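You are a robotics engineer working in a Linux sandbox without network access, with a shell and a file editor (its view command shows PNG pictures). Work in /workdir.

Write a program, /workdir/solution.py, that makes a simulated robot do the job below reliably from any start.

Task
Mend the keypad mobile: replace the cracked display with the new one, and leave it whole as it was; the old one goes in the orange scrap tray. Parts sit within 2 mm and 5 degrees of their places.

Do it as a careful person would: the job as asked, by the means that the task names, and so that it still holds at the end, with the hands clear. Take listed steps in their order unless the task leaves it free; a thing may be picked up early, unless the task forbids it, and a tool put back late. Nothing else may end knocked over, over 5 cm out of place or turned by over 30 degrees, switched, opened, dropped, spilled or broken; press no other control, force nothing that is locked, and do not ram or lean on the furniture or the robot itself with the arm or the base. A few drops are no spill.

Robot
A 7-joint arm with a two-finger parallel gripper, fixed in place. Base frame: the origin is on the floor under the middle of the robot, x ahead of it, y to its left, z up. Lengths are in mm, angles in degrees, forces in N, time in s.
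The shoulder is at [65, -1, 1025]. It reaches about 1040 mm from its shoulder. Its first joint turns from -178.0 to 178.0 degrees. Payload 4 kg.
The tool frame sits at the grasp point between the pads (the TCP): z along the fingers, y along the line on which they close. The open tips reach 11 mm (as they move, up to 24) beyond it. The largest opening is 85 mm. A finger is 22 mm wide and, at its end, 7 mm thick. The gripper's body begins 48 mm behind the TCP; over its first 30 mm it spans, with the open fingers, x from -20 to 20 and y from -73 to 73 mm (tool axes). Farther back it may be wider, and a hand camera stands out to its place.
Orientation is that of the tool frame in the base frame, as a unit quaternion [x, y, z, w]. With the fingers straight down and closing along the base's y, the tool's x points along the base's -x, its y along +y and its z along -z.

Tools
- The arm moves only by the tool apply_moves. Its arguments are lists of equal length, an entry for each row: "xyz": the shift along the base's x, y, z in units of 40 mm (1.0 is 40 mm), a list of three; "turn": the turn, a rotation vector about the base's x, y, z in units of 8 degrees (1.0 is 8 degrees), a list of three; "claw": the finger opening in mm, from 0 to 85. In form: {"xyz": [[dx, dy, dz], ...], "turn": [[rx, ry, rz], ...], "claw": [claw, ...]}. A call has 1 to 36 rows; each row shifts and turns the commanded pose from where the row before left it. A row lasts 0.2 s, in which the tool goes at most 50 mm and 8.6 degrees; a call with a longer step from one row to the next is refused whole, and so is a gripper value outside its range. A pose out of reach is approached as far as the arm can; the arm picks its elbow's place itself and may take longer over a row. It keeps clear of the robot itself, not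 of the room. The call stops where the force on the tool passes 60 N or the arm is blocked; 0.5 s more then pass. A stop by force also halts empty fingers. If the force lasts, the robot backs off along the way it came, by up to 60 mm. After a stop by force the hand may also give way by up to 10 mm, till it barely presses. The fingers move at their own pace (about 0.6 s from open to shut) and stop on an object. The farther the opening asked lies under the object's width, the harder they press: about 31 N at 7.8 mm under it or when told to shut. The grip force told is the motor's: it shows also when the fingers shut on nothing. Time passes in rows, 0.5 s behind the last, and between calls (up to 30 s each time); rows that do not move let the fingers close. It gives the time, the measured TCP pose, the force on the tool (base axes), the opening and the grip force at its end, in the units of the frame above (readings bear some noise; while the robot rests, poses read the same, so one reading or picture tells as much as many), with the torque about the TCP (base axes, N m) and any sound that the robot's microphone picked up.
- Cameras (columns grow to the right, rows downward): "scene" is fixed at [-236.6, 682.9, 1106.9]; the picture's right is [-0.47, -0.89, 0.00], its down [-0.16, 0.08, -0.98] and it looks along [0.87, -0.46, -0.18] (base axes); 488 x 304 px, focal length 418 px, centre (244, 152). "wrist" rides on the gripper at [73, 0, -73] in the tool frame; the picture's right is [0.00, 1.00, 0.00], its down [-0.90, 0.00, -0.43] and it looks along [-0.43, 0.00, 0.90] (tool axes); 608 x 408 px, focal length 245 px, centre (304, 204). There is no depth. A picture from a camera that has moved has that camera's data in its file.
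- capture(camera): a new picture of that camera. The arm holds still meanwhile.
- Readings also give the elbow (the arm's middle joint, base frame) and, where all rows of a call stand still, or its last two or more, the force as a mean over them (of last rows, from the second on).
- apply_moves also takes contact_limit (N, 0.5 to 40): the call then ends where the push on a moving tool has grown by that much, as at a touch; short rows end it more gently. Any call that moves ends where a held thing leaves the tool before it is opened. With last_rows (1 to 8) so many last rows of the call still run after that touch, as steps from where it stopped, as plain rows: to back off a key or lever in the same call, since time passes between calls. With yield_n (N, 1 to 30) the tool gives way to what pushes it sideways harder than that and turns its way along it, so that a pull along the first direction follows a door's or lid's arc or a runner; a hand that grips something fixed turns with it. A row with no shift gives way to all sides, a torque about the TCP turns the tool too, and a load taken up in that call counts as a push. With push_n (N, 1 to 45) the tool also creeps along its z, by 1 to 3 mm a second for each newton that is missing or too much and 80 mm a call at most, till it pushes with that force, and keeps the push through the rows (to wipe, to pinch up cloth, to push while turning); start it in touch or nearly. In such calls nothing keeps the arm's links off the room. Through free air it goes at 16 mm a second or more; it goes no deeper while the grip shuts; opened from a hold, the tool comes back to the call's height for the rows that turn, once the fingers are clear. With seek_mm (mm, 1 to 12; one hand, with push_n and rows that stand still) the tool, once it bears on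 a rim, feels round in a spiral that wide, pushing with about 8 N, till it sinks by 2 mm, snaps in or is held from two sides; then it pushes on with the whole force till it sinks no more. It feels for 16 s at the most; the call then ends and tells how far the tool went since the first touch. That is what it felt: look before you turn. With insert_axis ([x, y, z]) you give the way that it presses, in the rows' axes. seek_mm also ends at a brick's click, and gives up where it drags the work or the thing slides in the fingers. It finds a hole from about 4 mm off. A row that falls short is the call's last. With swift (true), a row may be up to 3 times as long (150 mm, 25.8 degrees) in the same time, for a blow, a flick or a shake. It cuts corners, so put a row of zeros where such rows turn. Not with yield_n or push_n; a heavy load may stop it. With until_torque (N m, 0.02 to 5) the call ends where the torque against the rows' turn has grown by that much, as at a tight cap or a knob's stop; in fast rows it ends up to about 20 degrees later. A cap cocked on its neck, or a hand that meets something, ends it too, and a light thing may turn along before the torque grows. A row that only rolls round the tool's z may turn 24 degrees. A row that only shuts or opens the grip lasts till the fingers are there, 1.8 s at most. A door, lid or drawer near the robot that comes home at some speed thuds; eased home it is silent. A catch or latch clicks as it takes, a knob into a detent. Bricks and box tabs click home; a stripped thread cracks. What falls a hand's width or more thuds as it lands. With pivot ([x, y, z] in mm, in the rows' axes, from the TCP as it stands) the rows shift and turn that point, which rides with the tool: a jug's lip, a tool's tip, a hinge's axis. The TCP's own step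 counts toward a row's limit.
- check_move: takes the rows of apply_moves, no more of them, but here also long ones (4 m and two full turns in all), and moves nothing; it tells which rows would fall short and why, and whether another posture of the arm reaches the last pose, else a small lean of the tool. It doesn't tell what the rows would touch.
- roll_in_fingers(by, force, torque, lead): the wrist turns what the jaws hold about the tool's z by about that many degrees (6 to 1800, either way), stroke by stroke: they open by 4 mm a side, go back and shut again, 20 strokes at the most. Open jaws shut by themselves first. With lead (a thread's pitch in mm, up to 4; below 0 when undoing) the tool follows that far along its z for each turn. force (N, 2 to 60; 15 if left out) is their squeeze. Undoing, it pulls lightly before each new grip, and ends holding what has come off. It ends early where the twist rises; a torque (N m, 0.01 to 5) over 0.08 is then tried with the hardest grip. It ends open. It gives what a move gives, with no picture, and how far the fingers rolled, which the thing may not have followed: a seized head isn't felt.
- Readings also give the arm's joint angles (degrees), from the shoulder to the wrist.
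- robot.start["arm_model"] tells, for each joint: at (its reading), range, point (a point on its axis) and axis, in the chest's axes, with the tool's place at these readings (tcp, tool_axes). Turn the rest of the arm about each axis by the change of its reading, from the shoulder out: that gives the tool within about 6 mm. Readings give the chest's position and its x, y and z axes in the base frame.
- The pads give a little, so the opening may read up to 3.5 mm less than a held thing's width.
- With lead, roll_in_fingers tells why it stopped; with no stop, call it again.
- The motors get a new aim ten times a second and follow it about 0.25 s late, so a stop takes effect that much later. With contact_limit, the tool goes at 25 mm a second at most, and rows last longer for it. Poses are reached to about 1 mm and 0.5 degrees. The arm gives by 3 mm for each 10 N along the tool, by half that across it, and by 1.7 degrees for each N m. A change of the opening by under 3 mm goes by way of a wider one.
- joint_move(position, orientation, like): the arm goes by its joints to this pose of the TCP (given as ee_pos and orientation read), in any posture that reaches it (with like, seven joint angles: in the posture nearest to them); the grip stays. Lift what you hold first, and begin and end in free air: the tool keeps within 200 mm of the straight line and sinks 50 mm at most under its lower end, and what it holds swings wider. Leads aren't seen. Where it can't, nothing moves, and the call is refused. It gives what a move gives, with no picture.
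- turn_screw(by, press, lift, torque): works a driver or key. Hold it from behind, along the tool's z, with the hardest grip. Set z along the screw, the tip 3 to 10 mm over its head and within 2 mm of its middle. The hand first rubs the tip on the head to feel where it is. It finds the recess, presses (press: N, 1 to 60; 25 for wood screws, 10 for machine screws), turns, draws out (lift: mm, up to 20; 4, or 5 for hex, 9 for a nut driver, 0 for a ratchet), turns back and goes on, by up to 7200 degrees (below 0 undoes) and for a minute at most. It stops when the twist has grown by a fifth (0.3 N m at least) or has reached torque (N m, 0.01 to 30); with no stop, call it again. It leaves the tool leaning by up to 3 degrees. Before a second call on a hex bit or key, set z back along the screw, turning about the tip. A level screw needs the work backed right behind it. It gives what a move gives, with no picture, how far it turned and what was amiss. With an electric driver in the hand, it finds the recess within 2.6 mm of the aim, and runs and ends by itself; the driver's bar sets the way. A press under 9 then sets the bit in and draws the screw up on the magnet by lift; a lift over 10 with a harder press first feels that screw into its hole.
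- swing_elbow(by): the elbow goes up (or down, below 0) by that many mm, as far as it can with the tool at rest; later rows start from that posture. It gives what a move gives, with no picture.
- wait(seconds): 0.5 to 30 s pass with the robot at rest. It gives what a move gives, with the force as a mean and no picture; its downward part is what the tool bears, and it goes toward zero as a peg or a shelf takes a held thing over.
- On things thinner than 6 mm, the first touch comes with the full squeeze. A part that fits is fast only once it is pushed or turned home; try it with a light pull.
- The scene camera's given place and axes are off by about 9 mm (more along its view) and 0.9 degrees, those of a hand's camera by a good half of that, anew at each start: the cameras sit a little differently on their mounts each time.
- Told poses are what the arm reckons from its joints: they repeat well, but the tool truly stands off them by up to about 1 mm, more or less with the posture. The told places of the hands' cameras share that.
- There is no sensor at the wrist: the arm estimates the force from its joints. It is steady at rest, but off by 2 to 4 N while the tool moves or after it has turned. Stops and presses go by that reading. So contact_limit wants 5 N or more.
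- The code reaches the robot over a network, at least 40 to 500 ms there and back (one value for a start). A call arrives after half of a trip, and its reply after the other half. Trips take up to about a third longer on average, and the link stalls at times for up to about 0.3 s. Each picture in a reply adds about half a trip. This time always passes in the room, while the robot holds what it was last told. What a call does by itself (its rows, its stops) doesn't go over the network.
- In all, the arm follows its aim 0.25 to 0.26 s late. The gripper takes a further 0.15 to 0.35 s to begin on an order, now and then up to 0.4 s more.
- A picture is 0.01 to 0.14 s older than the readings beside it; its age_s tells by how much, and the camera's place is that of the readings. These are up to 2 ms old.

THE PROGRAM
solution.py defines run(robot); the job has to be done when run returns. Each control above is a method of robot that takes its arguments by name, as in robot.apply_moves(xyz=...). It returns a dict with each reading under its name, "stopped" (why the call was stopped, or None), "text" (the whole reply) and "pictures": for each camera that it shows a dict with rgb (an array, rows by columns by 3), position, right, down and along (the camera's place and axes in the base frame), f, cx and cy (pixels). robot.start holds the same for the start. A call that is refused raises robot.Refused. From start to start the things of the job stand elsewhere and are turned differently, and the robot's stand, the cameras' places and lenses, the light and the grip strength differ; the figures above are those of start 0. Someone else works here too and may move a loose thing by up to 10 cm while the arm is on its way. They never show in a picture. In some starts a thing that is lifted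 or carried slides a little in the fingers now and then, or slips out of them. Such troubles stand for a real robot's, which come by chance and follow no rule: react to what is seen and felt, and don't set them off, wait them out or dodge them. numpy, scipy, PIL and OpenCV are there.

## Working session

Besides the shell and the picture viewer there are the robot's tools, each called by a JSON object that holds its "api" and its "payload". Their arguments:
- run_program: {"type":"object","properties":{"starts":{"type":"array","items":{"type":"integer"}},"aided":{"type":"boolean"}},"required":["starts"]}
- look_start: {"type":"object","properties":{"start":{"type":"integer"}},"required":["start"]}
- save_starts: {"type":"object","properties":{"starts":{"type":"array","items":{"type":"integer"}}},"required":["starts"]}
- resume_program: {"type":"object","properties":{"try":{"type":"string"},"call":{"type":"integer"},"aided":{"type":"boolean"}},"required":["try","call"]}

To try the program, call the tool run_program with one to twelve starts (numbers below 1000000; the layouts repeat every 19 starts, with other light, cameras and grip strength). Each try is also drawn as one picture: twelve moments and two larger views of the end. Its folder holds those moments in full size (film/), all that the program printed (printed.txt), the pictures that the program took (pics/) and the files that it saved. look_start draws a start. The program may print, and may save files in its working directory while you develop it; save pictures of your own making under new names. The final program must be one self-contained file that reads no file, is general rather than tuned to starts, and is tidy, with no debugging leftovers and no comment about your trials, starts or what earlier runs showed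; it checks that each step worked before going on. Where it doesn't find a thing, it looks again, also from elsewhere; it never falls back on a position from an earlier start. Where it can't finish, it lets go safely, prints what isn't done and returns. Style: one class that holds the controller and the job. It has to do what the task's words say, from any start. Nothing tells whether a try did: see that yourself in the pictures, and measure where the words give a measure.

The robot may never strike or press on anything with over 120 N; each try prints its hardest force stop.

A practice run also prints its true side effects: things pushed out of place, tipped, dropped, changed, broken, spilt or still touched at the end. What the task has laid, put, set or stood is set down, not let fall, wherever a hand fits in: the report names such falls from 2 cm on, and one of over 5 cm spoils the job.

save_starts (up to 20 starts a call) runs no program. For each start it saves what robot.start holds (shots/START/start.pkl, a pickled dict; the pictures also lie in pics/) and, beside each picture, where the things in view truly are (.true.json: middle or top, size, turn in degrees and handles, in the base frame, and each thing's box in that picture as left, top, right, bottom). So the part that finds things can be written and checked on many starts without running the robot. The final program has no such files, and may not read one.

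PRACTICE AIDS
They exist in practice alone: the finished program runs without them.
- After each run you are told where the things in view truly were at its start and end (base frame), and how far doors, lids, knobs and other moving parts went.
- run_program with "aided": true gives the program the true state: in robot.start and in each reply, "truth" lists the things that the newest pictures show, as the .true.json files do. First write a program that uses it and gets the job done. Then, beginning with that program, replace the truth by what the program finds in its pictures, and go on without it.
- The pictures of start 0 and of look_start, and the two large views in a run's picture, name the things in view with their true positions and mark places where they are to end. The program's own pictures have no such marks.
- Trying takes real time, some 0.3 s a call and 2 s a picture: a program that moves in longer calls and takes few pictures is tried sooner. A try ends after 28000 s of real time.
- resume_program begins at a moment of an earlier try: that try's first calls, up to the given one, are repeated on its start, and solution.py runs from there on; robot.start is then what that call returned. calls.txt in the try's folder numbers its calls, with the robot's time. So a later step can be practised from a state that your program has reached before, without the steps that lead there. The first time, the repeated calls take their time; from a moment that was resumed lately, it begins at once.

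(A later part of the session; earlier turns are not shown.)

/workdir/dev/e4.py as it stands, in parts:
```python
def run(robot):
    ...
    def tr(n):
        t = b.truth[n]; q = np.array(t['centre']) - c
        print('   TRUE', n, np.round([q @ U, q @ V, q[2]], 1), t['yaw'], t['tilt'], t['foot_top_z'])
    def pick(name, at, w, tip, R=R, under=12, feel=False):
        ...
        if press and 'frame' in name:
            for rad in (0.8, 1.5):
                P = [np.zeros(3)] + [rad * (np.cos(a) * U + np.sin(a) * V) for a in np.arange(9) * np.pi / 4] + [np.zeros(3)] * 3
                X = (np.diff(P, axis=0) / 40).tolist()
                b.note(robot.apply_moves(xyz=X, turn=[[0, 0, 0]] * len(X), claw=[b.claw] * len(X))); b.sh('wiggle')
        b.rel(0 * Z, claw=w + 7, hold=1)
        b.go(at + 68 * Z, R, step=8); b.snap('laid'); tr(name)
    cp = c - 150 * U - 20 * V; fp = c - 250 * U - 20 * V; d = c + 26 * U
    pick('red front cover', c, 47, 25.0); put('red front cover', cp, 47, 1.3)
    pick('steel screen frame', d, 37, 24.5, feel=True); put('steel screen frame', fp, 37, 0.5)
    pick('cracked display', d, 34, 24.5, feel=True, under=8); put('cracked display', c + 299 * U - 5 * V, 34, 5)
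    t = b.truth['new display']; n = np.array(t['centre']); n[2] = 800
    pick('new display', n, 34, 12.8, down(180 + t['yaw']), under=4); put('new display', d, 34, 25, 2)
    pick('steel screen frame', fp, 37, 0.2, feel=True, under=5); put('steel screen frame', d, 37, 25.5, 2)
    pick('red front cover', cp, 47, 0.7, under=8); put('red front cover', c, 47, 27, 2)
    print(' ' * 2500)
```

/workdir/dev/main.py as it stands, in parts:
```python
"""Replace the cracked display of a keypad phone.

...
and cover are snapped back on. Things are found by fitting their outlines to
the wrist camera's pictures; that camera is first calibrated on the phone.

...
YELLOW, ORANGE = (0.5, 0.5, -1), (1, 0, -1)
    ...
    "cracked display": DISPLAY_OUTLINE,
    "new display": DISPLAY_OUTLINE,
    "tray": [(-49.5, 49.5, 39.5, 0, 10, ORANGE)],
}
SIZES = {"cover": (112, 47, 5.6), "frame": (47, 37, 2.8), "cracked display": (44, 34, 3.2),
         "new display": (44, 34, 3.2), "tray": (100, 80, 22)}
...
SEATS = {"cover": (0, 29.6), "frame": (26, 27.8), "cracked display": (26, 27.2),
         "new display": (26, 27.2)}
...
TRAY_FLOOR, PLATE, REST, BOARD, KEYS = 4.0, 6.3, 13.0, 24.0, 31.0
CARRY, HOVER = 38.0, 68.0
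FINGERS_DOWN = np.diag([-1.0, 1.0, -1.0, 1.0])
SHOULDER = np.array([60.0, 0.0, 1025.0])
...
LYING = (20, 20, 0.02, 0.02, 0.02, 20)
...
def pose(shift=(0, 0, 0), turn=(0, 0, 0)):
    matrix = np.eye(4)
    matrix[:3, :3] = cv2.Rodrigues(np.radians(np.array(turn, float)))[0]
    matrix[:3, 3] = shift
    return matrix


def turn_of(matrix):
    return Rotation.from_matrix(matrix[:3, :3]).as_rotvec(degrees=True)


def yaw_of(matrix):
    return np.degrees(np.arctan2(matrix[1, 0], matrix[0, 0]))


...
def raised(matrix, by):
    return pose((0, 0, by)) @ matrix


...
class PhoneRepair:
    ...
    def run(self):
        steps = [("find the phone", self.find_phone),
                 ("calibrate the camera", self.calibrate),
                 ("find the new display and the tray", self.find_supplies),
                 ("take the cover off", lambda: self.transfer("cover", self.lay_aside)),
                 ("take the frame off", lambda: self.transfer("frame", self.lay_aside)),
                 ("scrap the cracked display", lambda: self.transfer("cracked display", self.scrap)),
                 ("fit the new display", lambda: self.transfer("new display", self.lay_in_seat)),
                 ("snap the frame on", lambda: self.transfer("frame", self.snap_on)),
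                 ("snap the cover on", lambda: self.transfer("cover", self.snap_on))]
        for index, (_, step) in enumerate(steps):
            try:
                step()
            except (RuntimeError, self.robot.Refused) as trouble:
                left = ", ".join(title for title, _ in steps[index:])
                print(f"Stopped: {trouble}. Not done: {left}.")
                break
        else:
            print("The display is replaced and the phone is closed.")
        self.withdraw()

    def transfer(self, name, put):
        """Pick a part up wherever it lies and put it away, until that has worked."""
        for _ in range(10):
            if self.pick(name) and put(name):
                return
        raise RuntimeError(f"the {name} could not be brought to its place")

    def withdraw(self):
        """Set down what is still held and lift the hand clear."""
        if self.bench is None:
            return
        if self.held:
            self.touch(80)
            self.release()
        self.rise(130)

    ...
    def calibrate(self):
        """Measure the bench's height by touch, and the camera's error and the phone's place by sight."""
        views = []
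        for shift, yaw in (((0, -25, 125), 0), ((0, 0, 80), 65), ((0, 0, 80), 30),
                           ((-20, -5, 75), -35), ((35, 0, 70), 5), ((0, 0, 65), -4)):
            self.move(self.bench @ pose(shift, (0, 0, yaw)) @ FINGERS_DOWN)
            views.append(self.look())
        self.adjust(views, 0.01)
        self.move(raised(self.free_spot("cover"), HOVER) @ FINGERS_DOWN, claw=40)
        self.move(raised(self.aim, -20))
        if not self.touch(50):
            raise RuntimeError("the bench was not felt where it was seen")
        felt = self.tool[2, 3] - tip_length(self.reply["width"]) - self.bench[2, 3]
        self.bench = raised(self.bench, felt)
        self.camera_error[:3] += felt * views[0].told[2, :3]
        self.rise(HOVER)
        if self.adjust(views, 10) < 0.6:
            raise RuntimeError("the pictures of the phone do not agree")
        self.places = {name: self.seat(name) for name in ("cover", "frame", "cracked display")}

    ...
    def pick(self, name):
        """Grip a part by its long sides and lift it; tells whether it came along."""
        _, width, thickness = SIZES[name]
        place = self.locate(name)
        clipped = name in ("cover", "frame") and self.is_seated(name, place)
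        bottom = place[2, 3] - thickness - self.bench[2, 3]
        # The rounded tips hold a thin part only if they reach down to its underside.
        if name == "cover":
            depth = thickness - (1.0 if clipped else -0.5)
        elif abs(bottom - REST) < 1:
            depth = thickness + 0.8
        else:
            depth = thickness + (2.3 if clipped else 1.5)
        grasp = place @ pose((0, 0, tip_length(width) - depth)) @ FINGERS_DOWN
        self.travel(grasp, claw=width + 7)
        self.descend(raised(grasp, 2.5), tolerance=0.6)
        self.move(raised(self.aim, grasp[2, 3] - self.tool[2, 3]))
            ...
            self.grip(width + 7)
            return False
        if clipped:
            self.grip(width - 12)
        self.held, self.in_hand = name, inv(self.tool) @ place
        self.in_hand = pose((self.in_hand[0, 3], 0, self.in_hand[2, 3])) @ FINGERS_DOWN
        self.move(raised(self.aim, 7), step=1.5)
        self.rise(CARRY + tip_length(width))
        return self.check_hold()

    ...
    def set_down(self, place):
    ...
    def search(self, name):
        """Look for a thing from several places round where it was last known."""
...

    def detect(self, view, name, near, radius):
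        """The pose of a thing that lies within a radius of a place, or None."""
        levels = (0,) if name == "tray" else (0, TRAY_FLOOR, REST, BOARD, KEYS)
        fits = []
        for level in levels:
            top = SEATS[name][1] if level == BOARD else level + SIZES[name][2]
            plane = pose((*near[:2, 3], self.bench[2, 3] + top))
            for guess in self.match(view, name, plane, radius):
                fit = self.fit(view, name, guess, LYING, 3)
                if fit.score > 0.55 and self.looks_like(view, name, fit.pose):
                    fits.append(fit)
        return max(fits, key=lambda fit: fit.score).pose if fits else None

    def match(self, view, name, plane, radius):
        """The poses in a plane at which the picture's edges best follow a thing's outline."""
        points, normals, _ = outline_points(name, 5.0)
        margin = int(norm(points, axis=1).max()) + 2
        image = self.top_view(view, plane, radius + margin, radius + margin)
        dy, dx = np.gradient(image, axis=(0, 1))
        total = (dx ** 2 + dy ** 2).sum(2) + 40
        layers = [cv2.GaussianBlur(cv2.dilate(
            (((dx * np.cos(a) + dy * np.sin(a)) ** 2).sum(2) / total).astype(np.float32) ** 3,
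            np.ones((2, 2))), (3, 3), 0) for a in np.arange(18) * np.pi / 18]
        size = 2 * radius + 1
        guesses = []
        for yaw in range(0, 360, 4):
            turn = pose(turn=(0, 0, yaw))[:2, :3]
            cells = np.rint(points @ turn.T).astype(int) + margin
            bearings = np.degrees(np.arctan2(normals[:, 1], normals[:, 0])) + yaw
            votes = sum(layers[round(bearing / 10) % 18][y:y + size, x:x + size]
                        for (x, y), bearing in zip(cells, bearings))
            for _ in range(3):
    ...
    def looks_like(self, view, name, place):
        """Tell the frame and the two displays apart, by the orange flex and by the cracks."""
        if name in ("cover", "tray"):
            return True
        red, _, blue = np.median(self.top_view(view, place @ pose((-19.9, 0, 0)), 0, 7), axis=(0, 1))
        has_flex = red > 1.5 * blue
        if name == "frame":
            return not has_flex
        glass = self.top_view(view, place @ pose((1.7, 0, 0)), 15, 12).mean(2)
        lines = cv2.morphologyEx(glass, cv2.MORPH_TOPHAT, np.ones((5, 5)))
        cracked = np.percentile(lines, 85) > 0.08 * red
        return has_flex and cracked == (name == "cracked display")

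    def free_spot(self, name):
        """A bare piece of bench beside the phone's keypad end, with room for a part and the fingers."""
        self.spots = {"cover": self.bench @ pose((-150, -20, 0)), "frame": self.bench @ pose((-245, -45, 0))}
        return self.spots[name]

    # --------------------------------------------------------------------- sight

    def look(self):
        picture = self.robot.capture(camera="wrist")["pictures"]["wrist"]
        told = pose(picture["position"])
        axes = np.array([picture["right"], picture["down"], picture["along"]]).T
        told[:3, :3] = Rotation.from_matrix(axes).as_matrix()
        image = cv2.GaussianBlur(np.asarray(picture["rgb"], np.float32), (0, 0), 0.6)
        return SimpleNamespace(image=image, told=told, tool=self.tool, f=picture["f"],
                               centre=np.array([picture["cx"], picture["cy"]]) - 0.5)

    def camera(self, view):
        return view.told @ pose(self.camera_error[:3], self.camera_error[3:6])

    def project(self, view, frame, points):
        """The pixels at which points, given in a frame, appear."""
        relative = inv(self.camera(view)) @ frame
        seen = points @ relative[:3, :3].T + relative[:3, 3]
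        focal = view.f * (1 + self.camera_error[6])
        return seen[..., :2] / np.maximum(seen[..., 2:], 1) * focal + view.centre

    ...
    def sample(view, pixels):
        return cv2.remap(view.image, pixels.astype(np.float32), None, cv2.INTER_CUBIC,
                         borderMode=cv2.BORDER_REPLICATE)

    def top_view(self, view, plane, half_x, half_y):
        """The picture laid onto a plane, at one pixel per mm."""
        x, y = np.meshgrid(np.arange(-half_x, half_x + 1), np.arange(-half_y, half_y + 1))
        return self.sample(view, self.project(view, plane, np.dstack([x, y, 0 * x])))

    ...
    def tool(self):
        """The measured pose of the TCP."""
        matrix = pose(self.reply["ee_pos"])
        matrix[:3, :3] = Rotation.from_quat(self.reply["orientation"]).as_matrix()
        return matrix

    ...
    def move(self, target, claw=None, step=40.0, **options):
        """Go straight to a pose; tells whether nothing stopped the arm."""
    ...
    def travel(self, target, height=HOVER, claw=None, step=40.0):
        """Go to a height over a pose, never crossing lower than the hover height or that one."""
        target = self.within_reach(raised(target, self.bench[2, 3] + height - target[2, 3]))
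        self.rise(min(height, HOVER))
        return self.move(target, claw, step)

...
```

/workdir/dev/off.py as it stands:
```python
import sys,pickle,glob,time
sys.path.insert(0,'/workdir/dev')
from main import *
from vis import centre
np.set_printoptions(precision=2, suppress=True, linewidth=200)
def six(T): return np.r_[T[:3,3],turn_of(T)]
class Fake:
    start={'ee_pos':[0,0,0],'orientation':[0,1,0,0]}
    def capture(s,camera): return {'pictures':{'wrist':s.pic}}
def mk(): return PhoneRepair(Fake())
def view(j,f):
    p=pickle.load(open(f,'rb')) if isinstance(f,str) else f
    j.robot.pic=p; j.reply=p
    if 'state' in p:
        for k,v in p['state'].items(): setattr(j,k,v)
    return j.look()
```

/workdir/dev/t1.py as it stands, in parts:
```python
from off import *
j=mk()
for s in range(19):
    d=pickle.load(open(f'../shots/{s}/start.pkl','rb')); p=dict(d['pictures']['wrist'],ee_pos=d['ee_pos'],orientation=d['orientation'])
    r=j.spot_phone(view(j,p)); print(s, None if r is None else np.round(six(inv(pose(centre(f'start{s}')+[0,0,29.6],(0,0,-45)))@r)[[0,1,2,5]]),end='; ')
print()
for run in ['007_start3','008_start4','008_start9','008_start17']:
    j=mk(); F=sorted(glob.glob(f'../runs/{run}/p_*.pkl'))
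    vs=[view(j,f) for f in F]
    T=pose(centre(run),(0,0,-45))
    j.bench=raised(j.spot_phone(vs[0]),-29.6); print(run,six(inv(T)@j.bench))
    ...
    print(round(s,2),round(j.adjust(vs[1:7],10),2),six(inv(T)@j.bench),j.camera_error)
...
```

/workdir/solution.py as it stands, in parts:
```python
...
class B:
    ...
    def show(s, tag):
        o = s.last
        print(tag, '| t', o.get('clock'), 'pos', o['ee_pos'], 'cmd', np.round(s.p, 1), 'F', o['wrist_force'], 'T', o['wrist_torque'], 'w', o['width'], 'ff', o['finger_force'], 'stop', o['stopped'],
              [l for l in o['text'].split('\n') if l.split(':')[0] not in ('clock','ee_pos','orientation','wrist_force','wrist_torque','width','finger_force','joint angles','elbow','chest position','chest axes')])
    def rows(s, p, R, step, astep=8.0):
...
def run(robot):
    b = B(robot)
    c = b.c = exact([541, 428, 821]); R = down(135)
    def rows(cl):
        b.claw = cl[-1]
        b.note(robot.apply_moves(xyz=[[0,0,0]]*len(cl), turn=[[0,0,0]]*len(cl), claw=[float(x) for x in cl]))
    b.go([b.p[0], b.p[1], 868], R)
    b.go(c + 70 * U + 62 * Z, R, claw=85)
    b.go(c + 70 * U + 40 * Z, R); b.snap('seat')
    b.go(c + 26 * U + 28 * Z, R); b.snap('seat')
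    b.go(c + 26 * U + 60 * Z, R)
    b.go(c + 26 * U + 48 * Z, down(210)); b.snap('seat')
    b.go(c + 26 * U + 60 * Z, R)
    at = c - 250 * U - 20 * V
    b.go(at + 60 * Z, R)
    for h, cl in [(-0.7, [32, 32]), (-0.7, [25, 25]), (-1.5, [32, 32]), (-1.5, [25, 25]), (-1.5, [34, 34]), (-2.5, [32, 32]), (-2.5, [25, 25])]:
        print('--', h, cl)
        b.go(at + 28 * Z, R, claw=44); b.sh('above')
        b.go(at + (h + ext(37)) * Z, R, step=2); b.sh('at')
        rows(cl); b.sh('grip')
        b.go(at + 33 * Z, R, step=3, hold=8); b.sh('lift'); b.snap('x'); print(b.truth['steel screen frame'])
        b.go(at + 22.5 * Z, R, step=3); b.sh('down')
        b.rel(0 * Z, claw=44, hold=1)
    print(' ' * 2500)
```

```bash
cd /workdir; cat > dev/ed.py <<'EOF'
import re
P='/workdir/dev/main.py'
def rep(a,b):
    s=open(P).read(); assert s.count(a)==1,(s.count(a),a); open(P,'w').write(s.replace(a,b))
def method(name,body):
    s=open(P).read()
    m=re.search(r'(?:    @\w+\n)?    def %s\(.*?(?=\n    def |\n    @|\n    # ---|\n\ndef )'%name,s,re.S); assert m,name
    open(P,'w').write(s[:m.start()]+(body.strip('\n')+'\n' if body.strip() else '')+s[m.end()+(0 if body.strip() else 1):])
EOF
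cd dev; python3 - <<'EOF'
from ed import *
method('detect','''
    def detect(self, view, name, near, radius):
        """The pose of a thing that lies within a radius of a place, or None."""
        if name == "tray":
            return self.detect_tray(view, near, radius)
        fits = []
        for level in (0, TRAY_FLOOR, REST, BOARD, KEYS):
            top = SEATS[name][1] if level == BOARD else level + SIZES[name][2]
            plane = pose((*near[:2, 3], self.bench[2, 3] + top))
            for guess in self.match(view, name, plane, radius):
                fit = self.fit(view, name, guess, LYING, 3)
                if fit.score > 0.5 and self.looks_like(view, name, fit.pose):
                    fits.append(fit)
        return max(fits, key=lambda fit: fit.score).pose if fits else None

    def detect_tray(self, view, near, radius):
        """The orange patch of the tray's size."""
        rim = pose((*near[:2, 3], self.bench[2, 3] + SIZES["tray"][2]))
        half = radius + 80
        red, green, blue = self.top_view(view, rim, half, half).transpose(2, 0, 1)
        mask = (red > 1.3 * green) & (red > 1.7 * blue + 8) & (green - blue > 0.15 * (red - blue))
        for contour in cv2.findContours(mask.astype(np.uint8), cv2.RETR_EXTERNAL, cv2.CHAIN_APPROX_NONE)[0]:
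            (x, y), sides, yaw = cv2.minAreaRect(contour)
            excess = np.array(sorted(sides, reverse=True)) - SIZES["tray"][:2]
            if -8 < excess.min() and excess.max() < 18:
                tray = rim @ pose((x - half, y - half, 0), (0, 0, yaw + 90 * (sides[1] > sides[0])))
                # The walls that face the camera add to the patch.
                facing = np.sign((inv(tray) @ self.camera(view))[:2, 3])
                return tray @ pose((*(-facing * np.maximum(excess, 0) / 2), 0))
        return None
''')
rep('''        if name in ("cover", "tray"):
            return True''','''        if name == "cover":
            return True''')
rep('''            return not has_flex
''','''            bars = [(x, y, 0) for x in (-20.5, 22.2) for y in range(-15, 16, 3)]
            bars += [(x, y, 0) for x in range(-18, 21, 3) for y in (-17.2, 17.2)]
            colours = self.sample(view, self.project(view, place, np.array([bars])))[0]
            return not has_flex and np.mean(colours.min(1) > 0.6 * colours.max(1)) > 0.8
''')
method('free_spot','''
    def free_spot(self, name):
        """A bare piece of bench near the phone's keypad end, with room for a part and the fingers."""
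        area = self.bench @ pose((-180, -20, 0))
        self.travel(area @ pose((50, -25, 0)) @ FINGERS_DOWN, 160, claw=85)
        image = cv2.GaussianBlur(self.top_view(self.look(), area, 190, 120), (0, 0), 1.0)
        steps = norm(np.concatenate(np.gradient(image, axis=(0, 1)), axis=2), axis=2)
        taken = (steps > 0.05 * norm(image, axis=2) + 1) | (image[..., 2] < 0.98 * image[..., 0])
        length, width, _ = SIZES[name]
        crowded = cv2.blur(taken.astype(np.float32), (length + 30, width + 36))
        x, y = np.meshgrid(np.arange(-190, 191), np.arange(-120, 121))
        spots = np.dstack([x, y]) @ area[:2, :2].T + area[:2, 3]
        stretch = np.maximum(norm(spots - SHOULDER[:2], axis=2) - 695, 0)
        cost = 20000 * crowded + 20 * stretch + 2 * abs(y) - x
        return pose((*spots.reshape(-1, 2)[cost.argmin()], area[2, 3]), (0, 0, yaw_of(area)))
''')
rep('''        self.move(raised(self.free_spot("cover"), HOVER) @ FINGERS_DOWN, claw=40)
''','''        self.travel(self.free_spot("frame") @ FINGERS_DOWN, claw=40)
''')
rep('''lambda: self.transfer("cover", self.lay_aside)''','''lambda: self.take_off("cover")''')
rep('''lambda: self.transfer("frame", self.lay_aside)''','''lambda: self.take_off("frame")''')
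rep('''    def withdraw(self):''','''    def take_off(self, name):
        spot = raised(self.free_spot(name), SIZES[name][2])
        self.transfer(name, lambda _: self.set_down(spot))

    def withdraw(self):''')
method('lay_aside','')
rep('''    "tray": [(-49.5, 49.5, 39.5, 0, 10, ORANGE)],
''','')
EOF
cat > log.py <<'EOF'


# ---- development logging
import pickle, sys, inspect
np.set_printoptions(precision=1, suppress=True, linewidth=220, floatmode='fixed')
LOG = open('log.txt', 'w', buffering=1)
TN = {'red front cover': 'cover', 'steel screen frame': 'frame', 'cracked display': 'cracked', 'new display': 'new', 'orange scrap tray': 'tray', 'display rest': 'rest', 'black keypad': 'keypad', 'keypad phone': 'phone', 'keypad phone leaflet': 'leaflet'}
def six(T): return np.r_[T[:3, 3], turn_of(T)]
class Logged(PhoneRepair):
    calls = 0; known = {}
    def log(self, *a): print(self.calls, self.reply['clock'], *a, file=LOG)
    def rel(self, T): return None if T is None else six(T if self.bench is None else inv(self.bench) @ T)
    def send(self, shifts, *a, **k):
        ok = super().send(shifts, *a, **k); self.calls += 1; o = self.reply
        who = '/'.join(f.function for f in inspect.stack(0)[1:5][::-1] if f.function not in ('move', '<lambda>', 'w', 'run', 'transfer'))
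        extra = [l[:90] for l in o['text'].split('\n') if l.startswith(('heard', 'out of', 'stopped'))]
        F = np.array(o['wrist_force']) if self.bench is None else self.bench[:3, :3].T @ o['wrist_force']
        self.log('   .', who, self.rel(self.tool @ FINGERS_DOWN), 'F', F, 'w', o['width'], o['finger_force'], *extra)
        return ok
    def change_posture(self, *a):
        super().change_posture(*a); self.calls += 1; self.log('posture', self.reply['joint angles'])
    def look(self):
        real = self.robot; me = self
        class Tap:
            def capture(s, camera):
                o = real.capture(camera=camera); me.calls += 1
                p = dict(o['pictures']['wrist'], ee_pos=me.reply['ee_pos'], orientation=me.reply['orientation'], width=me.reply['width'], truth=o.get('truth'))
                p['state'] = {k: v for k, v in vars(me).items() if k not in ('robot', 'reply')}
                pickle.dump(p, open(f'p_{me.calls:03d}_{inspect.stack(0)[3].function}.pkl', 'wb'))
                for t in o.get('truth') or []:
                    if t['name'] in TN:
                        key = (t['centre'], t['yaw'], t['tilt'])
                        if me.bench is not None and me.places and me.known.get(t['name']) != key:
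                            me.known[t['name']] = key
                            me.log('      TRUE', TN[t['name']], me.rel(pose(t['centre']))[:3], 'yaw', t['yaw'] + 45, 'tilt', t['tilt'], t['foot_top_z'])
                return o
        self.robot = Tap()
        try: return super().look()
        finally: self.robot = real
def wrap(name):
    f = getattr(PhoneRepair, name, None)
    if f is None: return
    def w(self, *a, **k):
        r = f(self, *a, **k)
        show = self.rel(r) if isinstance(r, np.ndarray) and r.shape == (4, 4) else r
        more = ['in hand', six(inv(FINGERS_DOWN) @ self.in_hand)] if name == 'check_hold' else ['err', np.round(self.camera_error * [1,1,1,1,1,1,100], 2), six(self.bench)] if name == 'adjust' else []
        self.log(name.upper(), *[x for x in a if isinstance(x, str)], '->', show, *more)
        return r
    setattr(Logged, name, w)
for n in 'adjust free_spot detect pick check_hold set_down lay_in_seat snap_on scrap press_home drag_clear fetch_nearer regrip nudge'.split(): wrap(n)
def run(robot):
    Logged(robot).run()
EOF
cd ..; cat dev/main.py dev/log.py > solution.py; cd dev; python3 t1.py | grep -E "tray|10 frame"
```

```text
   10 frame (array([26.74,  0.28, 27.8 , -0.07]), np.float64(0.68)) 0.4
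Traceback (most recent call last):
  File "/workdir/dev/t1.py", line 16, in <module>
    print('  ',n,name,None if r is None else (six(inv(j.bench)@r)[[0,1,2,5]],round(j.fit(vs[n],name,r,LYING,2).score,2)),round(time.time()-t,1))
                                                                                   ~~~~~^^^^^^^^^^^^^^^^^^^^^^
  File "/workdir/dev/main.py", line 551, in fit
    points, normals, colours = outline_points(name)
                               ~~~~~~~~~~~~~~^^^^^^
  File "/workdir/dev/main.py", line 93, in outline_points
    for x0, x1, half, z, corner, colour in OUTLINES[name]:
                                           ~~~~~~~~^^^^^^
KeyError: 'tray'
```

{"api": "run_program", "payload": {"starts": [1,2,9,18], "aided": true}}

```text
start 1: the program ran to its end; ended at 263 s after 222 calls; force stops 0; side effects: none; picture: runs/011_start1/film.png
truly, at the start (base frame, mm): new display middle [539.0, 265.0, 815.0], turned -62.0 degrees; keypad phone middle [435.0, 392.0, 821.0], turned -45.0 degrees; black keypad middle [416.0, 412.0, 827.0], turned -45.0 degrees; red front cover middle [435.0, 392.0, 827.0], turned -45.0 degrees; cracked display middle [453.0, 374.0, 826.0], turned -45.0 degrees; scrap top [643.0, 177.0, 804.0], turned -45.0 degrees; orange scrap tray middle [643.0, 177.0, 811.0], turned -45.0 degrees; display rest middle [539.0, 265.0, 806.0], turned -62.0 degrees
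truly, at the end (base frame, mm): new display middle [453.0, 374.0, 826.0], turned -45.0 degrees; keypad phone middle [435.0, 392.0, 821.0], turned -45.0 degrees; black keypad middle [416.0, 412.0, 827.0], turned -45.0 degrees; red front cover middle [435.0, 392.0, 827.0], turned -45.0 degrees; cracked display middle [641.0, 177.0, 806.0], turned -45.0 degrees; scrap top [643.0, 176.0, 804.0], turned -45.0 degrees; keypad phone leaflet middle [547.0, 505.0, 933.0], turned -45.0 degrees; display rest middle [539.0, 265.0, 806.0], turned -62.0 degrees; orange scrap tray middle [643.0, 176.0, 811.0], turned -45.0 degrees; screen warmer middle [714.0, 629.0, 839.0], turned 135.0 degrees
truly, parts that move: glass cleaner trigger turns from 0 (shut) to 20 (open) degrees: -0 at the start, -0 to -0 on the way, -0 at the end
The display is replaced and the phone is closed.

start 2: the program ran to its end; ended at 356 s after 249 calls; force stops 0; side effects: none; picture: runs/011_start2/film.png
truly, at the start (base frame, mm): new display middle [663.0, 361.0, 815.0], turned -40.0 degrees; keypad phone middle [541.0, 499.0, 821.0], turned -45.0 degrees; black keypad middle [522.0, 518.0, 827.0], turned -45.0 degrees; red front cover middle [541.0, 499.0, 827.0], turned -45.0 degrees; cracked display middle [559.0, 480.0, 826.0], turned -45.0 degrees; scrap top [750.0, 283.0, 804.0], turned -45.0 degrees
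truly, at the end (base frame, mm): new display middle [559.0, 480.0, 826.0], turned -45.0 degrees; keypad phone middle [541.0, 499.0, 821.0], turned -45.0 degrees; black keypad middle [522.0, 518.0, 827.0], turned -45.0 degrees; steel screen frame middle [559.0, 480.0, 827.0], turned -45.0 degrees; red front cover middle [421.0, 591.0, 803.0], turned -45.0 degrees; cracked display middle [748.0, 283.0, 806.0], turned -45.0 degrees; scrap top [747.0, 281.0, 804.0], turned -45.0 degrees; keypad phone leaflet middle [626.0, 631.0, 933.0], turned -45.0 degrees; display rest middle [663.0, 361.0, 806.0], turned -40.0 degrees; orange scrap tray middle [747.0, 281.0, 811.0], turned -45.0 degrees; screen warmer middle [820.0, 735.0, 839.0], turned 135.0 degrees
truly, parts that move: glass cleaner trigger turns from 0 (shut) to 20 (open) degrees: -0 at the start, -0 to -0 on the way, -0 at the end
Stopped: the frame could not be brought to its place. Not done: snap the frame on, snap the cover on.

start 9: the program ran to its end; ended at 79 s after 65 calls; force stops 0; side effects: none; picture: runs/011_start9/film.png
truly, at the start (base frame, mm): new display middle [449.0, 253.0, 815.0], turned -34.0 degrees; keypad phone middle [364.0, 392.0, 821.0], turned -45.0 degrees; black keypad middle [345.0, 412.0, 827.0], turned -45.0 degrees; red front cover middle [364.0, 392.0, 827.0], turned -45.0 degrees; cracked display middle [383.0, 374.0, 826.0], turned -45.0 degrees; scrap top [573.0, 177.0, 804.0], turned -45.0 degrees; keypad phone leaflet middle [476.0, 505.0, 933.0], turned -45.0 degrees
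truly, at the end (base frame, mm): new display middle [449.0, 253.0, 815.0], turned -34.0 degrees; keypad phone middle [364.0, 392.0, 821.0], turned -45.0 degrees; black keypad middle [345.0, 412.0, 827.0], turned -45.0 degrees; steel screen frame middle [383.0, 374.0, 827.0], turned -45.0 degrees; red front cover middle [242.0, 486.0, 803.0], turned -45.0 degrees; cracked display middle [383.0, 374.0, 826.0], turned -45.0 degrees; scrap top [573.0, 177.0, 804.0], turned -45.0 degrees; keypad phone leaflet middle [476.0, 505.0, 933.0], turned -45.0 degrees; display rest middle [449.0, 253.0, 806.0], turned -34.0 degrees; orange scrap tray middle [573.0, 177.0, 811.0], turned -45.0 degrees; warmer plug middle [721.0, 339.0, 844.0], turned 135.0 degrees; screen warmer middle [643.0, 629.0, 839.0], turned 135.0 degrees; warmer cord middle [753.0, 441.0, 817.0]
Stopped: the frame cannot be made out. Not done: take the frame off, scrap the cracked display, fit the new display, snap the frame on, snap the cover on.

start 18: the program ran to its end; ended at 255 s after 188 calls; force stops 0; side effects: none; picture: runs/011_start18/film.png
truly, at the start (base frame, mm): new display middle [540.0, 389.0, 815.0], turned -28.0 degrees; keypad phone middle [435.0, 534.0, 821.0], turned -45.0 degrees; black keypad middle [416.0, 553.0, 827.0], turned -45.0 degrees; red front cover middle [435.0, 534.0, 827.0], turned -45.0 degrees; cracked display middle [453.0, 515.0, 826.0], turned -45.0 degrees
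truly, at the end (base frame, mm): new display middle [453.0, 516.0, 826.0], turned -45.0 degrees; keypad phone middle [435.0, 534.0, 821.0], turned -45.0 degrees; black keypad middle [416.0, 553.0, 827.0], turned -45.0 degrees; red front cover middle [435.0, 534.0, 827.0], turned -45.0 degrees; cracked display middle [642.0, 320.0, 806.0], turned -45.0 degrees; scrap top [643.0, 317.0, 804.0], turned -45.0 degrees; keypad phone leaflet middle [535.0, 653.0, 933.0], turned -46.0 degrees; display rest middle [540.0, 389.0, 806.0], turned -28.0 degrees; orange scrap tray middle [643.0, 317.0, 811.0], turned -45.0 degrees; screen warmer middle [714.0, 771.0, 839.0], turned 135.0 degrees
truly, parts that move: glass cleaner trigger turns from 0 (shut) to 20 (open) degrees: -0 at the start, -0 to -0 on the way, -0 at the end
The display is replaced and the phone is closed.
```

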